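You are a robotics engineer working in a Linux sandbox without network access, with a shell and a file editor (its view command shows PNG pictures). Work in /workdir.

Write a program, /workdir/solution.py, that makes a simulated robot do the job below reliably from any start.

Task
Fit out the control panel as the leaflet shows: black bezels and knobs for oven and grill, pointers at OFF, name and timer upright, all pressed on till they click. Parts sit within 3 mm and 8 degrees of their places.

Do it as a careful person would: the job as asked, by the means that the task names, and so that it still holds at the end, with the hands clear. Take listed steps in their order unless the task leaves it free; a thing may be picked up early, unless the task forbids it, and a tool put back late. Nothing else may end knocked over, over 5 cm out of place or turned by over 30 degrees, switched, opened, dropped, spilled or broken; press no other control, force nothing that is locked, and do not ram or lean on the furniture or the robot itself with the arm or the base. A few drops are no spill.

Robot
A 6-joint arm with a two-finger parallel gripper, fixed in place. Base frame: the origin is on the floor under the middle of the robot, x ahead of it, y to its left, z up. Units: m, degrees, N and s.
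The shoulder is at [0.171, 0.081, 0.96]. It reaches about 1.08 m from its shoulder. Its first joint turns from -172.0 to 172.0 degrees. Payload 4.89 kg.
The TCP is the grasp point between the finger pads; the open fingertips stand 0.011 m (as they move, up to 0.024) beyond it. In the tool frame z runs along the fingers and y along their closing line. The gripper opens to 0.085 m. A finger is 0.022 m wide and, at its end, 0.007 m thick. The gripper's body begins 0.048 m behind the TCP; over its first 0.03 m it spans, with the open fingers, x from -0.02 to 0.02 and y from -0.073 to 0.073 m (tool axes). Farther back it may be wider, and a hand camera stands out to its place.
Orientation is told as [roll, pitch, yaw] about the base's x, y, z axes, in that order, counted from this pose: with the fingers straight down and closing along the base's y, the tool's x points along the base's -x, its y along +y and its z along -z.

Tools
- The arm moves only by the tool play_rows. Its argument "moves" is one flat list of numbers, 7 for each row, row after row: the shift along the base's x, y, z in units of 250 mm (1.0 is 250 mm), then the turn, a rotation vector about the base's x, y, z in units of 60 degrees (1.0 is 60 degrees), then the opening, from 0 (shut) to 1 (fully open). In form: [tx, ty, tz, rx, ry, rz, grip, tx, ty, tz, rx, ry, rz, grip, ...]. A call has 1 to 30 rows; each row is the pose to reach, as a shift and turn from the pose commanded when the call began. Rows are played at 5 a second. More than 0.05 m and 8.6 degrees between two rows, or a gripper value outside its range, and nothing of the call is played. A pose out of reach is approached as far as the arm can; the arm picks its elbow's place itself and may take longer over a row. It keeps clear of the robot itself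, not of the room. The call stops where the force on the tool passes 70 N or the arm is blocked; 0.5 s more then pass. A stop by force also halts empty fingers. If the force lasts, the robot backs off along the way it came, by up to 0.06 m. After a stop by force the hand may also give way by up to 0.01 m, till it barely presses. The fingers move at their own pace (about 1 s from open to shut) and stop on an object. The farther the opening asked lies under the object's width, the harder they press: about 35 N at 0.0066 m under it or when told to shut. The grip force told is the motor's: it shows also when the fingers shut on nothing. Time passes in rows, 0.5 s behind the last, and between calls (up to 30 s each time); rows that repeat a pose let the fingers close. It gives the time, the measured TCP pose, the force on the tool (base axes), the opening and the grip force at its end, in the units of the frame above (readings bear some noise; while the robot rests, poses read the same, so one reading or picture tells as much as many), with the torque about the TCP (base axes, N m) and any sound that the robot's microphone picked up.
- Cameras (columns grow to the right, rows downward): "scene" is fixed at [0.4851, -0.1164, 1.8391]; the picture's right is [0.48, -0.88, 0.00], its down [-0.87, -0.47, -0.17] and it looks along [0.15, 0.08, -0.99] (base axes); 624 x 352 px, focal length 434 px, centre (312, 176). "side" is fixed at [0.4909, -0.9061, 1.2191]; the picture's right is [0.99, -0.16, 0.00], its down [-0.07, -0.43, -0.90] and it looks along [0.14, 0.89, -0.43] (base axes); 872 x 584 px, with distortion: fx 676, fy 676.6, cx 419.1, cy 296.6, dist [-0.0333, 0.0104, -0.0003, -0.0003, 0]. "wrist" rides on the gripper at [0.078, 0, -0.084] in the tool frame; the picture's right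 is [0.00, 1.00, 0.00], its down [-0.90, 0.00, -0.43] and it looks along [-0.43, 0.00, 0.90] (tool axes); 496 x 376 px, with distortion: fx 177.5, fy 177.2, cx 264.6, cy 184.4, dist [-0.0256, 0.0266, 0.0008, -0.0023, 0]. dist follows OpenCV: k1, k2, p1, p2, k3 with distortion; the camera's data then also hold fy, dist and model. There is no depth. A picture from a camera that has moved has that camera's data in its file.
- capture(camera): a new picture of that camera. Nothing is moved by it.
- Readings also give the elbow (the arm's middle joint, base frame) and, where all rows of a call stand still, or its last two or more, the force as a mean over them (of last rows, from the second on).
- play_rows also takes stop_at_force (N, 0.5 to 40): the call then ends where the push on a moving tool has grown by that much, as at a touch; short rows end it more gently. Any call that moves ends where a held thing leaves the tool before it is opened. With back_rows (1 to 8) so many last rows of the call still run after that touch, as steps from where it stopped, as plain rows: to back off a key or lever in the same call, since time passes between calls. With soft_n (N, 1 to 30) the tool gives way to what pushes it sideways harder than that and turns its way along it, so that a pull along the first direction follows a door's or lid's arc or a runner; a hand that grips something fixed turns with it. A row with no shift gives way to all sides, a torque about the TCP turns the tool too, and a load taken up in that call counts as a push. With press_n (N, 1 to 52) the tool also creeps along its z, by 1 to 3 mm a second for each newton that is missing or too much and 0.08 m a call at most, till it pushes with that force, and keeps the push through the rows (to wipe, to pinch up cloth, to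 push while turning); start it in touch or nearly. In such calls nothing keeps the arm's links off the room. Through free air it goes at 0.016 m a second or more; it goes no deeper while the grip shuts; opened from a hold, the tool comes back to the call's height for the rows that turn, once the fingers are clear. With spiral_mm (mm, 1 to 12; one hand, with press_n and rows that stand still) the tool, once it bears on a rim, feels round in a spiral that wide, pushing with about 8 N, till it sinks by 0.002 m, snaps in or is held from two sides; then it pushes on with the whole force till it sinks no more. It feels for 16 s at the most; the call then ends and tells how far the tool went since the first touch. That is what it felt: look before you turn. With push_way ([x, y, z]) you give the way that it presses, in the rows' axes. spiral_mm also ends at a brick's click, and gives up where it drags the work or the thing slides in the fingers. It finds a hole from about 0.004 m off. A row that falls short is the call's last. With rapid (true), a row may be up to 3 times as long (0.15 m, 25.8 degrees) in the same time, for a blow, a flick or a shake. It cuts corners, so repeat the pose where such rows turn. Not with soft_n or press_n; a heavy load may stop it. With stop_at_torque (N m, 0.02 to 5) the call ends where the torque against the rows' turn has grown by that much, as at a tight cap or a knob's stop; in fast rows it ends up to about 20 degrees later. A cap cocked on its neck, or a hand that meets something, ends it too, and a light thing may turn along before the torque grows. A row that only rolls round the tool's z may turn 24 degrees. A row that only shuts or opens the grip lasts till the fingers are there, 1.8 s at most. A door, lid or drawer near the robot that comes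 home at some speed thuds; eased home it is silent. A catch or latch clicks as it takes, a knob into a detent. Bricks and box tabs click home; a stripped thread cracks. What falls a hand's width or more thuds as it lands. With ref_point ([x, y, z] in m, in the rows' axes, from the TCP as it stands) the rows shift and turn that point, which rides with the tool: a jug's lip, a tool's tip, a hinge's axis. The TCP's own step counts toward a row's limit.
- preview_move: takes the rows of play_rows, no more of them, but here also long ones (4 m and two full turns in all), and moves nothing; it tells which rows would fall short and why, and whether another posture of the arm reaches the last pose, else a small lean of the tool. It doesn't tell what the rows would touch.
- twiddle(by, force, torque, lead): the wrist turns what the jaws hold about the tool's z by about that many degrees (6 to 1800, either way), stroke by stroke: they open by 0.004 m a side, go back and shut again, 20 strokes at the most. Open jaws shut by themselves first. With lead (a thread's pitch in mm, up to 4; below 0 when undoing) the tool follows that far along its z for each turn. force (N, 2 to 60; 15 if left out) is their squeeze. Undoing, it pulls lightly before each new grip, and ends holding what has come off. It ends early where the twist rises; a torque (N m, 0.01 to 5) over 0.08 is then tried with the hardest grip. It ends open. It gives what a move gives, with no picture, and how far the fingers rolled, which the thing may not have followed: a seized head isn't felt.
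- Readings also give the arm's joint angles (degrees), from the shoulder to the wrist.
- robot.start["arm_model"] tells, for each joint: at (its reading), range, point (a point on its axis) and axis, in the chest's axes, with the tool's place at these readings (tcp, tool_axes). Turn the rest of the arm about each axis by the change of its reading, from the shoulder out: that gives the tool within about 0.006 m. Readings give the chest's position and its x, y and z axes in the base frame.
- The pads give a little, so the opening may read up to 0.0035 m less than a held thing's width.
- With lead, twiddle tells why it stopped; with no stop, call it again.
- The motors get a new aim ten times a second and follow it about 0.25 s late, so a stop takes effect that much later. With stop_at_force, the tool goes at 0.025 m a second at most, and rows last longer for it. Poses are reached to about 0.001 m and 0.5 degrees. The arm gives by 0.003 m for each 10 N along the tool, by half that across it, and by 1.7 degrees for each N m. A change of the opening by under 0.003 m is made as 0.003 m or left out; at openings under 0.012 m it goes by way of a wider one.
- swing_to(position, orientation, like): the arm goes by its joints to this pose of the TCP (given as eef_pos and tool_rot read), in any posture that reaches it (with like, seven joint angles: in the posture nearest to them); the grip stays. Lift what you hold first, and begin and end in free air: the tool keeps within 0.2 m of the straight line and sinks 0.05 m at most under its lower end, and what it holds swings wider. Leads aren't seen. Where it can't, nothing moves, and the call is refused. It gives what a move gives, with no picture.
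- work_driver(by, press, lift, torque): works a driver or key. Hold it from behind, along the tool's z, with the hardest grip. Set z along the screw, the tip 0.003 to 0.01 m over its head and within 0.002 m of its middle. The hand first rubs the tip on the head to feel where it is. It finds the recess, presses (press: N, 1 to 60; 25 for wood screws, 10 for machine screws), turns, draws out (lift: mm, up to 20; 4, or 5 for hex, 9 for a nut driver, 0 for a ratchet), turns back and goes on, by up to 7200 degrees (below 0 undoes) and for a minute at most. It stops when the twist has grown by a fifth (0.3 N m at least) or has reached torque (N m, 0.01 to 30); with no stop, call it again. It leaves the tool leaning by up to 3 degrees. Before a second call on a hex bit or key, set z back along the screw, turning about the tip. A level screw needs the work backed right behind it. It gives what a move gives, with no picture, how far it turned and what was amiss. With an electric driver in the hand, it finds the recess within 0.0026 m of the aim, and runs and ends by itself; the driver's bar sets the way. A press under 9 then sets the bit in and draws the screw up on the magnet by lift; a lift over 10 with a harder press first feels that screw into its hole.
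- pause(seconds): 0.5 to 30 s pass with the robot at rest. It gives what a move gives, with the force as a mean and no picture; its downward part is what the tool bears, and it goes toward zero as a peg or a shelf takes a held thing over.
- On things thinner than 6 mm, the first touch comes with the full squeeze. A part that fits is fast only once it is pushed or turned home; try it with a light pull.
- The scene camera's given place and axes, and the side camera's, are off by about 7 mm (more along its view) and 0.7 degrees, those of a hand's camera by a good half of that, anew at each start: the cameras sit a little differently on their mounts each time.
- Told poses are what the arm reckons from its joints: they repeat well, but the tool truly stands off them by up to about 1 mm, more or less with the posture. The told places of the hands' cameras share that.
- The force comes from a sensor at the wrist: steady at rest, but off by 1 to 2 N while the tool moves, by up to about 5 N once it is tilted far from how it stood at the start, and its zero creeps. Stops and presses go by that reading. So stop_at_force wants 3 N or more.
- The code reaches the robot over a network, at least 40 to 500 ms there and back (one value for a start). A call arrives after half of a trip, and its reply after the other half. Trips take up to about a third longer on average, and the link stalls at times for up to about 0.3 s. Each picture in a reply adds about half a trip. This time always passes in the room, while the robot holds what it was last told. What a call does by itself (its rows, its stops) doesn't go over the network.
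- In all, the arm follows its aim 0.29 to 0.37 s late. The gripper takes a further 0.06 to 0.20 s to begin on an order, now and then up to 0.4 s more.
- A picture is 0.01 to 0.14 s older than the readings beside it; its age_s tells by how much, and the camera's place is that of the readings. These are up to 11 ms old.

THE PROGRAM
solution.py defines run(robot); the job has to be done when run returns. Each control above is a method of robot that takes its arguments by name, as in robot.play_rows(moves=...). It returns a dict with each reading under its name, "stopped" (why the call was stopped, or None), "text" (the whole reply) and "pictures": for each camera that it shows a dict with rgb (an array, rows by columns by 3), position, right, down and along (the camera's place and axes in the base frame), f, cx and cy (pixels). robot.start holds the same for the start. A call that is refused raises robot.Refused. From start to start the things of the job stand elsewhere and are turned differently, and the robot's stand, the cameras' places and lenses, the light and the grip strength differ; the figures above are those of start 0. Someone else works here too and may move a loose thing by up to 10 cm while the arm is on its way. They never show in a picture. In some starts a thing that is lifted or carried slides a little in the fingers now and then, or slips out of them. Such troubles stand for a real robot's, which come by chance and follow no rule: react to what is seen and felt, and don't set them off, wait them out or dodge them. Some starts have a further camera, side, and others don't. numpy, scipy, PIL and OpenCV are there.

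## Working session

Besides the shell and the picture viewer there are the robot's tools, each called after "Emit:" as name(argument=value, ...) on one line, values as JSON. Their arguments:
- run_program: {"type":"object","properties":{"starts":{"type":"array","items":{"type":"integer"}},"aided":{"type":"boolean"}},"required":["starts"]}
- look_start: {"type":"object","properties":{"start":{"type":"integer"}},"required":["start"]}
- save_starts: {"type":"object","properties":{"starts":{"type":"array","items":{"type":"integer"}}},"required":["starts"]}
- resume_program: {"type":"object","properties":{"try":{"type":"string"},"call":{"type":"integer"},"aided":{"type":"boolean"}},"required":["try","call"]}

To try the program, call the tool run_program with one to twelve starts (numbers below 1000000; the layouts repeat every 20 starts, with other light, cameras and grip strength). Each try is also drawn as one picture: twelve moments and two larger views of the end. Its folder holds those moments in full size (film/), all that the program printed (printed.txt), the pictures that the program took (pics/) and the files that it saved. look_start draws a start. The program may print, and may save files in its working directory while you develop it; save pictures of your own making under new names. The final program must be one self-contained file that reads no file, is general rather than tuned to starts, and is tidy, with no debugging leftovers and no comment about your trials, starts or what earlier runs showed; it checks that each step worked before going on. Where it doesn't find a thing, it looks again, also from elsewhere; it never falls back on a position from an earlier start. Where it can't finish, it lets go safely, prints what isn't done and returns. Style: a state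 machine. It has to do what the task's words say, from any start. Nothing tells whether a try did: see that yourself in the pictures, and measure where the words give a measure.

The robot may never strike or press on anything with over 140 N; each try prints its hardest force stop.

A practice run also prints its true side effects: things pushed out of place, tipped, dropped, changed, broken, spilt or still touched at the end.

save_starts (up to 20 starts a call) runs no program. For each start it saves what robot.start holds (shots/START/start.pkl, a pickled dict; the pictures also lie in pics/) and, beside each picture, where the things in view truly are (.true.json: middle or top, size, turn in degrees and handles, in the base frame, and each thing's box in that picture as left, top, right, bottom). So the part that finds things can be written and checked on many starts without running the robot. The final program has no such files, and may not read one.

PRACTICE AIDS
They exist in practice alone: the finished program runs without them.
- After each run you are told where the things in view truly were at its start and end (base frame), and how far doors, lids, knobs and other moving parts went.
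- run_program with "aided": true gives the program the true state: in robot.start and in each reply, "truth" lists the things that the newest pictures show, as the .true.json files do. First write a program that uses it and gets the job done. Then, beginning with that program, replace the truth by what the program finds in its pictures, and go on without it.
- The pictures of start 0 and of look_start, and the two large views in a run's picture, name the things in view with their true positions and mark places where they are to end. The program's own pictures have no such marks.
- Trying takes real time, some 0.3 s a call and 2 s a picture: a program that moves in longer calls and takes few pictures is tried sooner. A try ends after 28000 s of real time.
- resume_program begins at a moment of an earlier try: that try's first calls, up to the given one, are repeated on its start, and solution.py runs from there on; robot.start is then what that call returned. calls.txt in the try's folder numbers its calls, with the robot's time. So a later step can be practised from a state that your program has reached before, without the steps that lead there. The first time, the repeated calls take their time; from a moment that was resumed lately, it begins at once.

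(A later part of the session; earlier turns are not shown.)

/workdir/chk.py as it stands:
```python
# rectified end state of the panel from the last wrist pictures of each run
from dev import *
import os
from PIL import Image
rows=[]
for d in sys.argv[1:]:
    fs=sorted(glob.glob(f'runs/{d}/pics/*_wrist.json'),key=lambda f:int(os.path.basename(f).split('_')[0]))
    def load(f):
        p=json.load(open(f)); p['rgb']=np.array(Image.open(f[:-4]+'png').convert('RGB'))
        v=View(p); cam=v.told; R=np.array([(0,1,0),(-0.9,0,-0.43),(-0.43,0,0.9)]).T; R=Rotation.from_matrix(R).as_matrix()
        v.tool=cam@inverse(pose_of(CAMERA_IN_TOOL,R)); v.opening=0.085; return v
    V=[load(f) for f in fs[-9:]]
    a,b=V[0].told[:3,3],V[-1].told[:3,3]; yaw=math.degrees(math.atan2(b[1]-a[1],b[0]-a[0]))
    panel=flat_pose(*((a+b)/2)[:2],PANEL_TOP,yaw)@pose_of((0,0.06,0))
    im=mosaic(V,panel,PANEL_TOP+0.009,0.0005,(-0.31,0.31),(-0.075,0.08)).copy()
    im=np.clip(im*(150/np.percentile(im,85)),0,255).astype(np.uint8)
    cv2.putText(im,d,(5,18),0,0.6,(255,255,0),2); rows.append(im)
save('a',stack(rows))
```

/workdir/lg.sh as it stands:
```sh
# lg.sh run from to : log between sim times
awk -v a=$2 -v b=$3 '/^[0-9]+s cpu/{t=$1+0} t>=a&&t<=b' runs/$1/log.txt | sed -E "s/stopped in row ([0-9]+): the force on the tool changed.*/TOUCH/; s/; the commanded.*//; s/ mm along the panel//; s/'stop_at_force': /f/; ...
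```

Emit:
run_program(starts=[100,102,105,107,111,114])

```text
start 100: the program ran to its end; ended at 1268 s after 590 calls; force stops 0; side effects: none; picture: runs/019_start100/film.png
truly, at the start (base frame, m): blue control panel middle [0.789, -0.049, 0.77], turned -89.0 degrees; brass bezel middle [0.537, 0.37, 0.754], turned 6.0 degrees; brass bezel middle [0.525, 0.244, 0.756], turned 147.0 degrees; brass bezel middle [0.585, 0.067, 0.756], turned 33.0 degrees; brass bezel middle [0.546, -0.013, 0.756], turned -90.0 degrees; brass bezel middle [0.669, 0.355, 0.753], turned 22.0 degrees; black bezel middle [0.51, 0.157, 0.756], turned 122.0 degrees; black bezel middle [0.624, 0.239, 0.756], turned -90.0 degrees; timer module middle [0.694, -0.289, 0.755], turned 86.0 degrees; brass pointer knob middle [0.567, -0.105, 0.766], turned 36.0 degrees; brass pointer knob middle [0.547, -0.296, 0.766], turned -125.0 degrees; brass pointer knob middle [0.547, -0.378, 0.766], turned -30.0 degrees; brass pointer knob middle [0.641, -0.135, 0.766], turned 35.0 degrees; brass pointer knob middle [0.649, -0.197, 0.766], turned -91.0 degrees; black pointer knob middle [0.547, -0.21, 0.766], turned -55.0 degrees; black pointer knob middle [0.534, -0.438, 0.766], turned -176.0 degrees
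truly, at the end (base frame, m): blue control panel middle [0.789, -0.049, 0.77], turned -89.0 degrees; brass bezel middle [0.763, 0.14, 0.782], turned -38.0 degrees; brass bezel middle [0.765, 0.0, 0.782], turned 96.0 degrees; brass bezel middle [0.764, 0.07, 0.782], turned 1.0 degrees; brass bezel middle [0.767, -0.07, 0.782], turned -89.0 degrees; brass bezel middle [0.76, 0.21, 0.782], turned 53.0 degrees; black bezel middle [0.772, -0.24, 0.782], turned 62.0 degrees; black bezel middle [0.773, -0.309, 0.782], turned -123.0 degrees; timer module middle [0.816, -0.153, 0.777], turned -89.0 degrees; brass pointer knob middle [0.765, 0.071, 0.801], turned -89.0 degrees; brass pointer knob middle [0.769, -0.069, 0.801], turned -89.0 degrees; brass pointer knob middle [0.767, 0.001, 0.801], turned -89.0 degrees; brass pointer knob middle [0.762, 0.211, 0.801], turned -88.0 degrees; brass pointer knob middle [0.764, 0.141, 0.801], turned -89.0 degrees; black pointer knob middle [0.775, -0.309, 0.801], turned -89.0 degrees; black pointer knob middle [0.773, -0.239, 0.801], turned -89.0 degrees
2s cpu1 SURVEY 
255s cpu141 SEARCH timer at 105
764s cpu298 SEARCH brass bezel at -120
1261s cpu393 LEAVE 
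undone [] tries [2, 3, 2, 1, 1, 1, 1, 1, 1, 2, 1, 1, 1, 1, 1, 1, 1, 1, 1, 1] rss 500

start 102: the program ran to its end; ended at 1086 s after 505 calls; force stops 0; side effects: none; picture: runs/019_start102/film.png
truly, at the start (base frame, m): blue control panel middle [0.892, 0.049, 0.77], turned -92.0 degrees; brass bezel middle [0.601, 0.411, 0.755], turned 93.0 degrees; brass bezel middle [0.646, 0.339, 0.756], turned -90.0 degrees; brass bezel middle [0.671, 0.171, 0.756], turned 99.0 degrees; brass bezel middle [0.646, 0.087, 0.756], turned -90.0 degrees; brass bezel middle [0.728, 0.453, 0.756], turned -154.0 degrees; black bezel middle [0.659, 0.254, 0.756], turned -157.0 degrees; black bezel middle [0.724, 0.339, 0.756], turned -90.0 degrees; timer module middle [0.588, -0.397, 0.757], turned 121.0 degrees; brass pointer knob middle [0.665, -0.023, 0.766], turned 103.0 degrees; brass pointer knob middle [0.659, -0.178, 0.766], turned -168.0 degrees; brass pointer knob middle [0.622, -0.312, 0.766], turned 60.0 degrees; brass pointer knob middle [0.725, -0.027, 0.766], turned -100.0 degrees; brass pointer knob middle [0.724, -0.1, 0.766], turned -160.0 degrees; black pointer knob middle [0.647, -0.11, 0.766], turned -55.0 degrees; black pointer knob middle [0.688, -0.414, 0.762], turned 149.0 degrees
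truly, at the end (base frame, m): blue control panel middle [0.892, 0.049, 0.77], turned -92.0 degrees; brass bezel middle [0.879, 0.31, 0.782], turned 45.0 degrees; brass bezel middle [0.872, 0.1, 0.782], turned -158.0 degrees; brass bezel middle [0.874, 0.171, 0.782], turned 132.0 degrees; brass bezel middle [0.869, 0.031, 0.782], turned -89.0 degrees; brass bezel middle [0.877, 0.24, 0.782], turned -140.0 degrees; black bezel middle [0.863, -0.14, 0.782], turned 140.0 degrees; black bezel middle [0.861, -0.209, 0.782], turned -122.0 degrees; timer module middle [0.914, -0.056, 0.777], turned -92.0 degrees; brass pointer knob middle [0.881, 0.31, 0.801], turned -92.0 degrees; brass pointer knob middle [0.873, 0.1, 0.801], turned -92.0 degrees; brass pointer knob middle [0.878, 0.24, 0.801], turned -91.0 degrees; brass pointer knob middle [0.876, 0.17, 0.801], turned -92.0 degrees; brass pointer knob middle [0.871, 0.03, 0.801], turned -92.0 degrees; black pointer knob middle [0.862, -0.21, 0.801], turned -92.0 degrees; black pointer knob middle [0.865, -0.14, 0.801], turned -92.0 degrees
4s cpu1 SURVEY 
1078s cpu239 LEAVE 
undone [] tries [1, 1, 1, 2, 1, 1, 1, 1, 1, 1, 1, 1, 1, 1, 1, 1, 1, 1, 1, 1] rss 409

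start 105: the program ran to its end; ended at 1157 s after 539 calls; force stops 0; side effects: none; picture: runs/019_start105/film.png
truly, at the start (base frame, m): blue control panel middle [0.94, -0.173, 0.77], turned -92.0 degrees; brass bezel middle [0.655, 0.218, 0.756], turned 23.0 degrees; brass bezel middle [0.656, 0.123, 0.756], turned 70.0 degrees; brass bezel middle [0.691, -0.034, 0.756], turned -89.0 degrees; brass bezel middle [0.693, -0.118, 0.756], turned -89.0 degrees; brass bezel middle [0.75, 0.237, 0.756], turned 43.0 degrees; black bezel middle [0.689, 0.05, 0.756], turned -89.0 degrees; black bezel middle [0.765, 0.136, 0.756], turned -89.0 degrees; timer module middle [0.774, -0.383, 0.763], turned -90.0 degrees; brass pointer knob middle [0.692, -0.212, 0.766], turned 92.0 degrees; brass pointer knob middle [0.697, -0.396, 0.766], turned -125.0 degrees; brass pointer knob middle [0.685, -0.529, 0.766], turned 139.0 degrees; brass pointer knob middle [0.775, -0.227, 0.766], turned -100.0 degrees; brass pointer knob middle [0.774, -0.3, 0.766], turned -160.0 degrees; black pointer knob middle [0.697, -0.31, 0.766], turned -55.0 degrees; black pointer knob middle [0.684, -0.614, 0.762], turned 2.0 degrees
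truly, at the end (base frame, m): blue control panel middle [0.94, -0.173, 0.77], turned -92.0 degrees; brass bezel middle [0.925, 0.018, 0.782], turned -33.0 degrees; brass bezel middle [0.927, 0.088, 0.782], turned 20.0 degrees; brass bezel middle [0.919, -0.121, 0.782], turned -123.0 degrees; brass bezel middle [0.917, -0.191, 0.782], turned -79.0 degrees; brass bezel middle [0.922, -0.052, 0.782], turned -8.0 degrees; black bezel middle [0.91, -0.362, 0.782], turned -58.0 degrees; black bezel middle [0.908, -0.431, 0.782], turned -126.0 degrees; timer module middle [0.961, -0.278, 0.777], turned -92.0 degrees; brass pointer knob middle [0.918, -0.192, 0.801], turned -92.0 degrees; brass pointer knob middle [0.923, -0.052, 0.801], turned -92.0 degrees; brass pointer knob middle [0.926, 0.018, 0.801], turned -92.0 degrees; brass pointer knob middle [0.921, -0.122, 0.801], turned -92.0 degrees; brass pointer knob middle [0.928, 0.088, 0.801], turned -92.0 degrees; black pointer knob middle [0.909, -0.432, 0.801], turned -92.0 degrees; black pointer knob middle [0.912, -0.362, 0.801], turned -92.0 degrees
2s cpu1 SURVEY 
1150s cpu263 LEAVE 
undone [] tries [1, 1, 2, 1, 2, 1, 1, 1, 1, 1, 1, 1, 1, 1, 2, 1, 1, 1, 1, 1] rss 414

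start 107: the program ran to its end; ended at 1111 s after 504 calls; force stops 0; side effects: none; picture: runs/019_start107/film.png
truly, at the start (base frame, m): blue control panel middle [0.841, -0.016, 0.77], turned -92.0 degrees; brass bezel middle [0.574, 0.41, 0.756], turned 130.0 degrees; brass bezel middle [0.603, 0.328, 0.756], turned 99.0 degrees; brass bezel middle [0.596, 0.121, 0.756], turned -90.0 degrees; brass bezel middle [0.596, 0.037, 0.756], turned -90.0 degrees; brass bezel middle [0.7, 0.413, 0.756], turned 79.0 degrees; black bezel middle [0.596, 0.205, 0.756], turned -90.0 degrees; black bezel middle [0.703, 0.33, 0.756], turned 103.0 degrees; timer module middle [0.697, -0.232, 0.763], turned 93.0 degrees; brass pointer knob middle [0.597, -0.077, 0.766], turned -70.0 degrees; brass pointer knob middle [0.597, -0.246, 0.766], turned -125.0 degrees; brass pointer knob middle [0.597, -0.328, 0.766], turned -30.0 degrees; brass pointer knob middle [0.675, -0.077, 0.766], turned -100.0 degrees; brass pointer knob middle [0.674, -0.15, 0.766], turned -160.0 degrees; black pointer knob middle [0.597, -0.16, 0.766], turned -55.0 degrees; black pointer knob middle [0.597, -0.413, 0.766], turned -110.0 degrees
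truly, at the end (base frame, m): blue control panel middle [0.842, -0.016, 0.77], turned -92.0 degrees; brass bezel middle [0.825, 0.175, 0.782], turned 149.0 degrees; brass bezel middle [0.818, -0.035, 0.782], turned 62.0 degrees; brass bezel middle [0.821, 0.035, 0.782], turned -132.0 degrees; brass bezel middle [0.823, 0.105, 0.782], turned -119.0 degrees; brass bezel middle [0.827, 0.245, 0.782], turned 78.0 degrees; black bezel middle [0.811, -0.275, 0.782], turned -130.0 degrees; black bezel middle [0.814, -0.205, 0.782], turned 33.0 degrees; timer module middle [0.863, -0.122, 0.777], turned -92.0 degrees; brass pointer knob middle [0.828, 0.245, 0.801], turned -92.0 degrees; brass pointer knob middle [0.82, -0.035, 0.801], turned -92.0 degrees; brass pointer knob middle [0.826, 0.175, 0.801], turned -92.0 degrees; brass pointer knob middle [0.824, 0.105, 0.801], turned -91.0 degrees; brass pointer knob middle [0.822, 0.035, 0.801], turned -92.0 degrees; black pointer knob middle [0.813, -0.275, 0.801], turned -91.0 degrees; black pointer knob middle [0.815, -0.205, 0.801], turned -92.0 degrees
3s cpu1 SURVEY 
1103s cpu249 LEAVE 
undone [] tries [1, 1, 2, 1, 1, 1, 1, 1, 1, 1, 1, 1, 1, 1, 1, 1, 1, 1, 1, 1] rss 394

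start 111: the program ran to its end; ended at 1160 s after 541 calls; force stops 0; side effects: none; picture: runs/019_start111/film.png
truly, at the start (base frame, m): blue control panel middle [0.836, -0.125, 0.77], turned -89.0 degrees; brass bezel middle [0.594, 0.307, 0.756], turned 163.0 degrees; brass bezel middle [0.583, 0.196, 0.756], turned 102.0 degrees; brass bezel middle [0.596, 0.021, 0.756], turned -90.0 degrees; brass bezel middle [0.614, -0.07, 0.756], turned 110.0 degrees; brass bezel middle [0.674, 0.273, 0.756], turned -90.0 degrees; black bezel middle [0.596, 0.105, 0.756], turned -90.0 degrees; black bezel middle [0.665, 0.194, 0.756], turned -157.0 degrees; timer module middle [0.674, -0.333, 0.763], turned -90.0 degrees; brass pointer knob middle [0.621, -0.158, 0.766], turned 28.0 degrees; brass pointer knob middle [0.597, -0.345, 0.766], turned -125.0 degrees; brass pointer knob middle [0.597, -0.428, 0.766], turned -30.0 degrees; brass pointer knob middle [0.722, -0.188, 0.763], turned 99.0 degrees; brass pointer knob middle [0.675, -0.25, 0.766], turned -160.0 degrees; black pointer knob middle [0.597, -0.26, 0.766], turned -55.0 degrees; black pointer knob middle [0.614, -0.493, 0.766], turned -17.0 degrees
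truly, at the end (base frame, m): blue control panel middle [0.837, -0.125, 0.77], turned -89.0 degrees; brass bezel middle [0.808, 0.134, 0.782], turned 100.0 degrees; brass bezel middle [0.813, -0.076, 0.782], turned 58.0 degrees; brass bezel middle [0.815, -0.145, 0.782], turned -90.0 degrees; brass bezel middle [0.812, -0.005, 0.782], turned 84.0 degrees; brass bezel middle [0.81, 0.064, 0.782], turned -152.0 degrees; black bezel middle [0.819, -0.316, 0.782], turned -122.0 degrees; black bezel middle [0.821, -0.386, 0.782], turned 169.0 degrees; timer module middle [0.864, -0.23, 0.777], turned -89.0 degrees; brass pointer knob middle [0.811, 0.064, 0.801], turned -89.0 degrees; brass pointer knob middle [0.815, -0.076, 0.801], turned -89.0 degrees; brass pointer knob middle [0.813, -0.006, 0.801], turned -89.0 degrees; brass pointer knob middle [0.81, 0.134, 0.801], turned -89.0 degrees; brass pointer knob middle [0.816, -0.146, 0.801], turned -88.0 degrees; black pointer knob middle [0.822, -0.386, 0.801], turned -90.0 degrees; black pointer knob middle [0.82, -0.316, 0.801], turned -89.0 degrees
1s cpu1 SURVEY 
1153s cpu254 LEAVE 
undone [] tries [1, 1, 1, 4, 1, 1, 1, 1, 1, 1, 1, 1, 1, 1, 1, 1, 1, 1, 1, 1] rss 411

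start 114: the program ran to its end; ended at 1141 s after 505 calls; force stops 0; side effects: none; picture: runs/019_start114/film.png
truly, at the start (base frame, m): blue control panel middle [0.824, -0.098, 0.77], turned -90.0 degrees; brass bezel middle [0.585, 0.302, 0.756], turned 62.0 degrees; brass bezel middle [0.578, 0.183, 0.756], turned -101.0 degrees; brass bezel middle [0.596, 0.021, 0.756], turned -90.0 degrees; brass bezel middle [0.596, -0.063, 0.756], turned -90.0 degrees; brass bezel middle [0.718, 0.295, 0.754], turned -71.0 degrees; black bezel middle [0.596, 0.105, 0.756], turned -90.0 degrees; black bezel middle [0.691, 0.212, 0.756], turned -162.0 degrees; timer module middle [0.687, -0.342, 0.763], turned -92.0 degrees; brass pointer knob middle [0.617, -0.183, 0.766], turned -72.0 degrees; brass pointer knob middle [0.61, -0.352, 0.766], turned -127.0 degrees; brass pointer knob middle [0.606, -0.434, 0.766], turned -32.0 degrees; brass pointer knob middle [0.695, -0.186, 0.766], turned -102.0 degrees; brass pointer knob middle [0.691, -0.259, 0.766], turned -162.0 degrees; black pointer knob middle [0.613, -0.266, 0.766], turned -57.0 degrees; black pointer knob middle [0.594, -0.518, 0.766], turned -82.0 degrees
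truly, at the end (base frame, m): blue control panel middle [0.824, -0.098, 0.77], turned -90.0 degrees; brass bezel middle [0.803, 0.093, 0.782], turned -3.0 degrees; brass bezel middle [0.802, -0.117, 0.782], turned -124.0 degrees; brass bezel middle [0.802, -0.047, 0.782], turned -126.0 degrees; brass bezel middle [0.803, 0.023, 0.782], turned -112.0 degrees; brass bezel middle [0.803, 0.163, 0.782], turned -55.0 degrees; black bezel middle [0.8, -0.358, 0.782], turned -113.0 degrees; black bezel middle [0.8, -0.287, 0.782], turned 146.0 degrees; timer module middle [0.848, -0.203, 0.777], turned -90.0 degrees; brass pointer knob middle [0.804, 0.162, 0.801], turned -91.0 degrees; brass pointer knob middle [0.804, 0.022, 0.801], turned -90.0 degrees; brass pointer knob middle [0.804, 0.092, 0.801], turned -91.0 degrees; brass pointer knob middle [0.803, -0.048, 0.801], turned -91.0 degrees; brass pointer knob middle [0.803, -0.118, 0.801], turned -90.0 degrees; black pointer knob middle [0.802, -0.358, 0.801], turned -91.0 degrees; black pointer knob middle [0.802, -0.288, 0.801], turned -90.0 degrees
2s cpu1 SURVEY 
1132s cpu268 LEAVE 
undone [] tries [2, 1, 1, 1, 1, 1, 1, 1, 1, 1, 1, 1, 1, 1, 1, 1, 1, 1, 1, 1] rss 416
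```

```bash
cd /workdir; export OMP_NUM_THREADS=1 OPENBLAS_NUM_THREADS=1; cp -r src src_v7; python3 chk.py 019_start100 019_start102 019_start105; cp v/a.png v/a1.png; python3 chk.py 019_start107 019_start111 019_start114; cp v/a.png v/a2.png
```

```text
(no output)
```

View /workdir/v/a1.png

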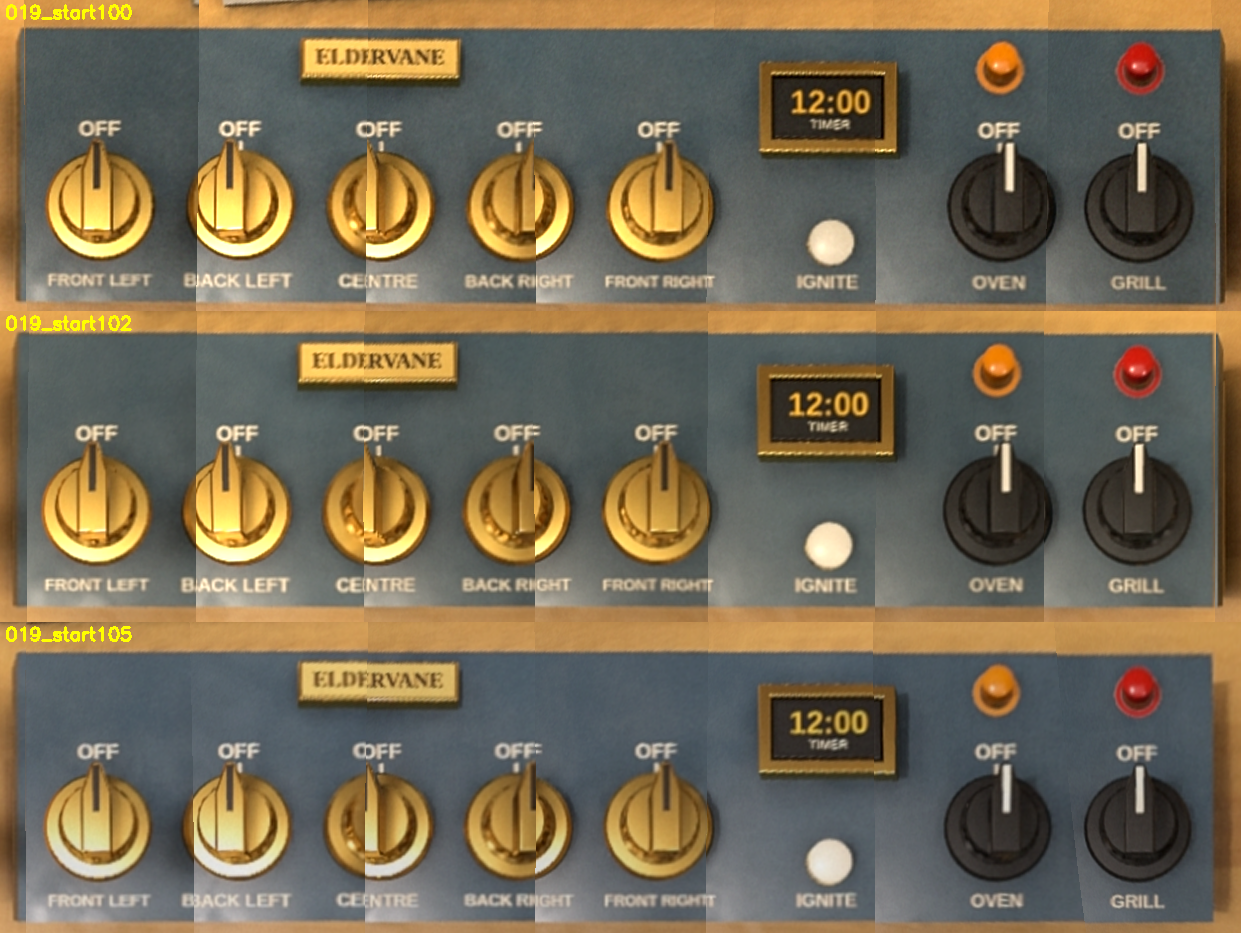

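View /workdir/v/a2.png

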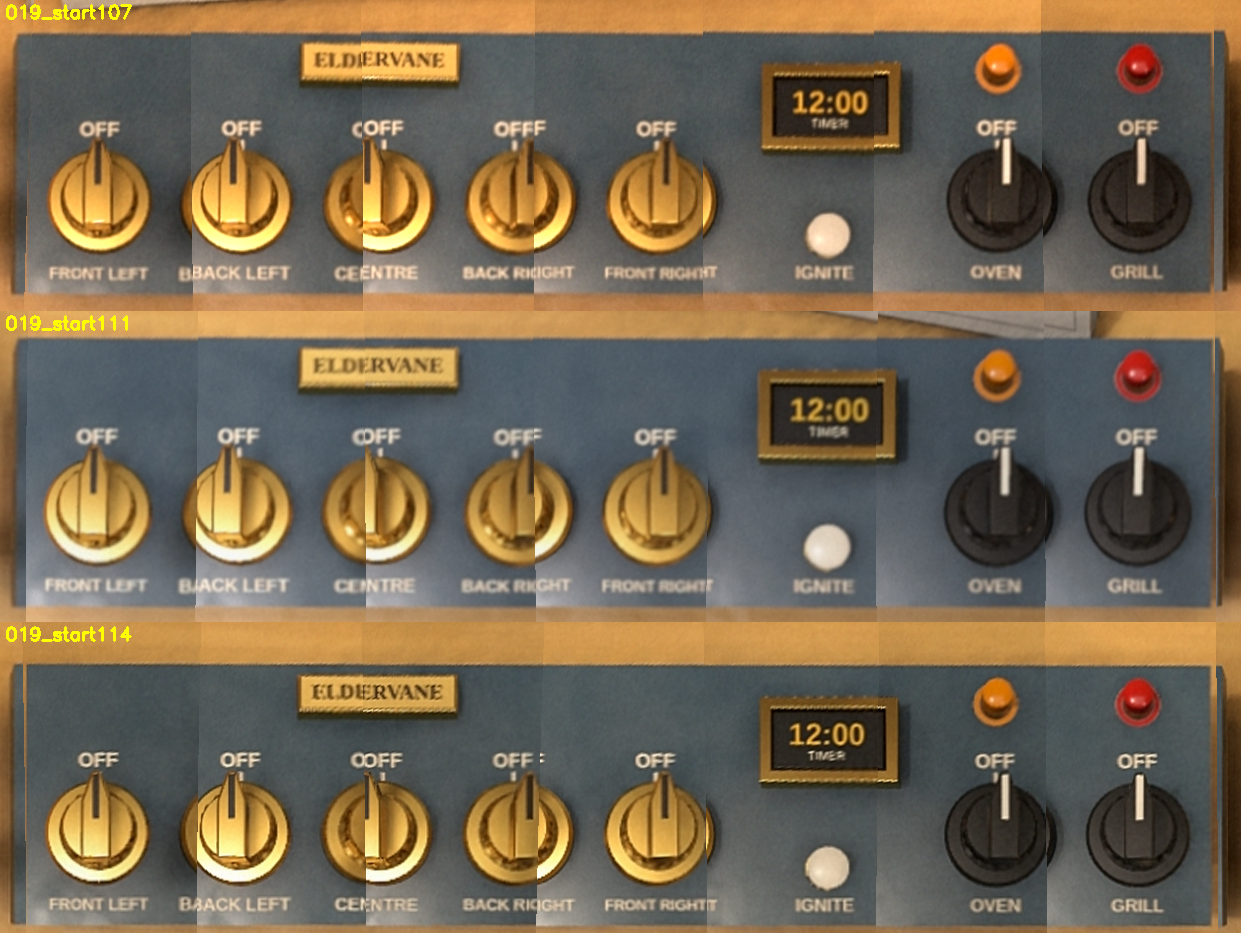

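```bash
cd /workdir; for s in 100 102 105 107 111 114; do echo "== $s clicks: $(grep -c 'heard.*\(snap\|click\)' runs/019_start$s/log.txt) thuds: $(grep -c 'thud' runs/019_start$s/log.txt) left: $(grep -c 'left the tool' runs/019_start$s/log.txt)"; done; bash lg.sh 019_start100 200 330 | grep -v "^    call [0-9]*  err.*w [0-9.]* $" | grep -v found | cut -c1-220 | head -60
```

```text
== 100 clicks: 12 thuds: 0 left: 8
== 102 clicks: 12 thuds: 0 left: 8
== 105 clicks: 12 thuds: 0 left: 6
== 107 clicks: 12 thuds: 0 left: 4
== 111 clicks: 12 thuds: 0 left: 3
== 114 clicks: 12 thuds: 0 left: 7
223s cpu141 GRASP timer at 105 pinch1 cost4.9 lean52>38 open68 REST
    call 9 {f7} err (0.05 -0.08 0.07) 0.44 F (0.10 -0.20 -2.7) w 68.0 
252s cpu141 LIFT timer at 105
    call 5 {f12} err (0.20 -0.20 -0.50) 0.10 F (0.30 -0.50 -3.1) w 52.8 
254s cpu141 CARRY timer at 105
    call 19  err (59.0 -42.1 -19.3) 106.4 F (0.20 -0.90 -3.3) w 0.00 stopped in row 1: the held thing left the tool
255s cpu141 SEARCH timer at 105
    still timer frame 0.84 0.71 0.77
    still brass knob 0.76 0.53 1.3
    still brass knob 0.74 0.64 0.95
270s cpu169 CHOOSE timer at 105
270s cpu170 PLAN_PART timer at 105
270s cpu185 LOOK timer at 105 rss494
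    still timer 0.79 0.67 4.8
    part timer (686.1 -285.1 755.0) tilt 90.0 yaw 88.1 0.84 0.73 True False d004_look_timer.png
306s cpu213 GRASP timer at 105 pinch1 cost5.4 lean38>52 open68 REST
    call 8 {f7} err (-0.59 0.02 0.25) 0.35 F (0.60 0.70 0.40) w 68.4 
```

```bash
cd /workdir; bash lg.sh 019_start100 740 800 | grep -v "^    call [0-9]*  err.*w [0-9.]* $" | grep -v found | cut -c1-220 | head -40; echo ======; grep -n "orange lamp" runs/019_start111/log.txt | cut -c1-200 | head -50
```

```text
744s cpu291 CHOOSE brass bezel at -50
744s cpu291 PLAN_PART brass bezel at -120
744s cpu292 LOOK brass bezel at -120 rss500
    still brass bezel 0.86 0.75 0.22
    part brass bezel (584.2 65.8 756.5) tilt 0.00 yaw -78.2 0.84 0.76 True True d014_look_brass_bezel.png
750s cpu298 GRASP brass bezel at -120 pinch0 cost1.4 lean0>0 open66 rise0.0
    call 8 {f7} err (-0.38 -0.43 0.14) 0.37 F (0.60 0.20 -0.40) w 66.3 
761s cpu298 LIFT brass bezel at -120
    call 5 {f12} err (-0.30 0.00 0.10) 0.00 F (0.50 -0.40 -1.0) w 41.6 stopped in row 5: the held thing left the tool
764s cpu298 CARRY brass bezel at -120
764s cpu298 SEARCH brass bezel at -120
774s cpu320 CHOOSE brass bezel at -120
774s cpu320 PLAN_PART brass bezel at -120
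774s cpu321 LOOK brass bezel at -120 rss500
    still brass bezel 0.87 0.74 0.54
    part brass bezel (584.0 64.9 756.5) tilt 0.00 yaw -65.8 0.81 0.75 True True d015_look_brass_bezel.png
======
36:    found orange lamp (694.5 26.2 759.9) 90.0 0.57 0.28 True True
141:233s cpu96 PLAN_PART orange lamp at 190 mm along the panel
142:233s cpu99 LOOK orange lamp at 190 mm along the panel rss365
146:    still orange lamp 0.70 0.38 1.0
147:    part orange lamp (694.2 26.9 759.9) tilt 90.0 yaw 144.6 0.66 0.32 True True d004_look_orange_lamp.png
148:243s cpu112 GRASP orange lamp at 190 mm along the panel pinch3 cost10.1 lean0>0 open30 REST
152:261s cpu112 LIFT orange lamp at 190 mm along the panel
154:263s cpu112 CARRY orange lamp at 190 mm along the panel
156:266s cpu112 SET_DOWN orange lamp at 190 mm along the panel
160:273s cpu112 CHOOSE orange lamp at 190 mm along the panel
161:273s cpu112 PLAN_PART orange lamp at 190 mm along the panel
162:273s cpu114 LOOK orange lamp at 190 mm along the panel rss365
168:    still orange lamp 0.54 0.43 1.7
169:    part orange lamp (641.9 -301.7 760.3) tilt 99.6 yaw 56.4 0.57 0.40 True True d005_look_orange_lamp.png
170:283s cpu120 GRASP orange lamp at 190 mm along the panel pinch0 cost6.3 lean2>8 open28 REST
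174:296s cpu120 LIFT orange lamp at 190 mm along the panel
176:298s cpu120 CARRY orange lamp at 190 mm along the panel
180:301s cpu120 SET_DOWN orange lamp at 190 mm along the panel
184:307s cpu120 CHOOSE orange lamp at 190 mm along the panel
185:307s cpu120 PLAN_PART orange lamp at 190 mm along the panel
186:307s cpu122 LOOK orange lamp at 190 mm along the panel rss372
192:    still orange lamp -0.00 0.28 6.8
193:    part orange lamp (642.5 -303.4 760.3) tilt 99.6 yaw 59.4 0.53 0.39 True True d006_look_orange_lamp.png
194:316s cpu128 GRASP orange lamp at 190 mm along the panel pinch0 cost6.3 lean2>8 open28 REST
198:330s cpu128 LIFT orange lamp at 190 mm along the panel
200:332s cpu129 CARRY orange lamp at 190 mm along the panel
204:335s cpu129 SET_DOWN orange lamp at 190 mm along the panel
208:341s cpu129 CHOOSE orange lamp at 190 mm along the panel
209:341s cpu129 PLAN_PART orange lamp at 190 mm along the panel
210:341s cpu130 LOOK orange lamp at 190 mm along the panel rss372
216:    still orange lamp -0.26 0.12 2.2
217:    part orange lamp (644.4 -304.6 759.9) tilt 90.0 yaw 58.8 0.55 0.38 True True d007_look_orange_lamp.png
218:350s cpu135 GRASP orange lamp at 190 mm along the panel pinch0 cost4.2 lean52>38 open28 rise5.5
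222:360s cpu135 LIFT orange lamp at 190 mm along the panel
224:362s cpu136 CARRY orange lamp at 190 mm along the panel
226:367s cpu136 INSERT orange lamp at 190 mm along the panel
233:378s cpu136 PRESS orange lamp at 190 mm along the panel
239:386s cpu136 CHOOSE orange lamp at 190 mm along the panel
281:    inspected orange lamp at 190 mm along the panel 0.39 0.38 0.64 0.00
```

```bash
cd /workdir; cat chk.py; grep -n "LEAFLET" src/*.py; ls runs/019_start100/pics | head -5; ls runs/019_start100/pics | wc -l
```

```text
# rectified end state of the panel from the last wrist pictures of each run
from dev import *
import os
from PIL import Image
rows=[]
for d in sys.argv[1:]:
    fs=sorted(glob.glob(f'runs/{d}/pics/*_wrist.json'),key=lambda f:int(os.path.basename(f).split('_')[0]))
    def load(f):
        p=json.load(open(f)); p['rgb']=np.array(Image.open(f[:-4]+'png').convert('RGB'))
        v=View(p); cam=v.told; R=np.array([(0,1,0),(-0.9,0,-0.43),(-0.43,0,0.9)]).T; R=Rotation.from_matrix(R).as_matrix()
        v.tool=cam@inverse(pose_of(CAMERA_IN_TOOL,R)); v.opening=0.085; return v
    V=[load(f) for f in fs[-9:]]
    a,b=V[0].told[:3,3],V[-1].told[:3,3]; yaw=math.degrees(math.atan2(b[1]-a[1],b[0]-a[0]))
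    panel=flat_pose(*((a+b)/2)[:2],PANEL_TOP,yaw)@pose_of((0,0.06,0))
    im=mosaic(V,panel,PANEL_TOP+0.009,0.0005,(-0.31,0.31),(-0.075,0.08)).copy()
    im=np.clip(im*(150/np.percentile(im,85)),0,255).astype(np.uint8)
    cv2.putText(im,d,(5,18),0,0.6,(255,255,0),2); rows.append(im)
save('a',stack(rows))
src/45_fixtures.py:30:LEAFLET = Shape(Solid(np.array([(x, y, z) for x in (-330, 330) for y, z in ((76, -38), (216, 262), (400, -38))]) * MM))
src/70_bench.py:54:        return [(TABLE, pose_of((front, self.panel[1, 3], TABLE_TOP))), (PANEL, self.panel), (LEAFLET, self.panel),
000_scene.json
000_scene.png
000_side.json
000_side.png
000_wrist.json
296
```

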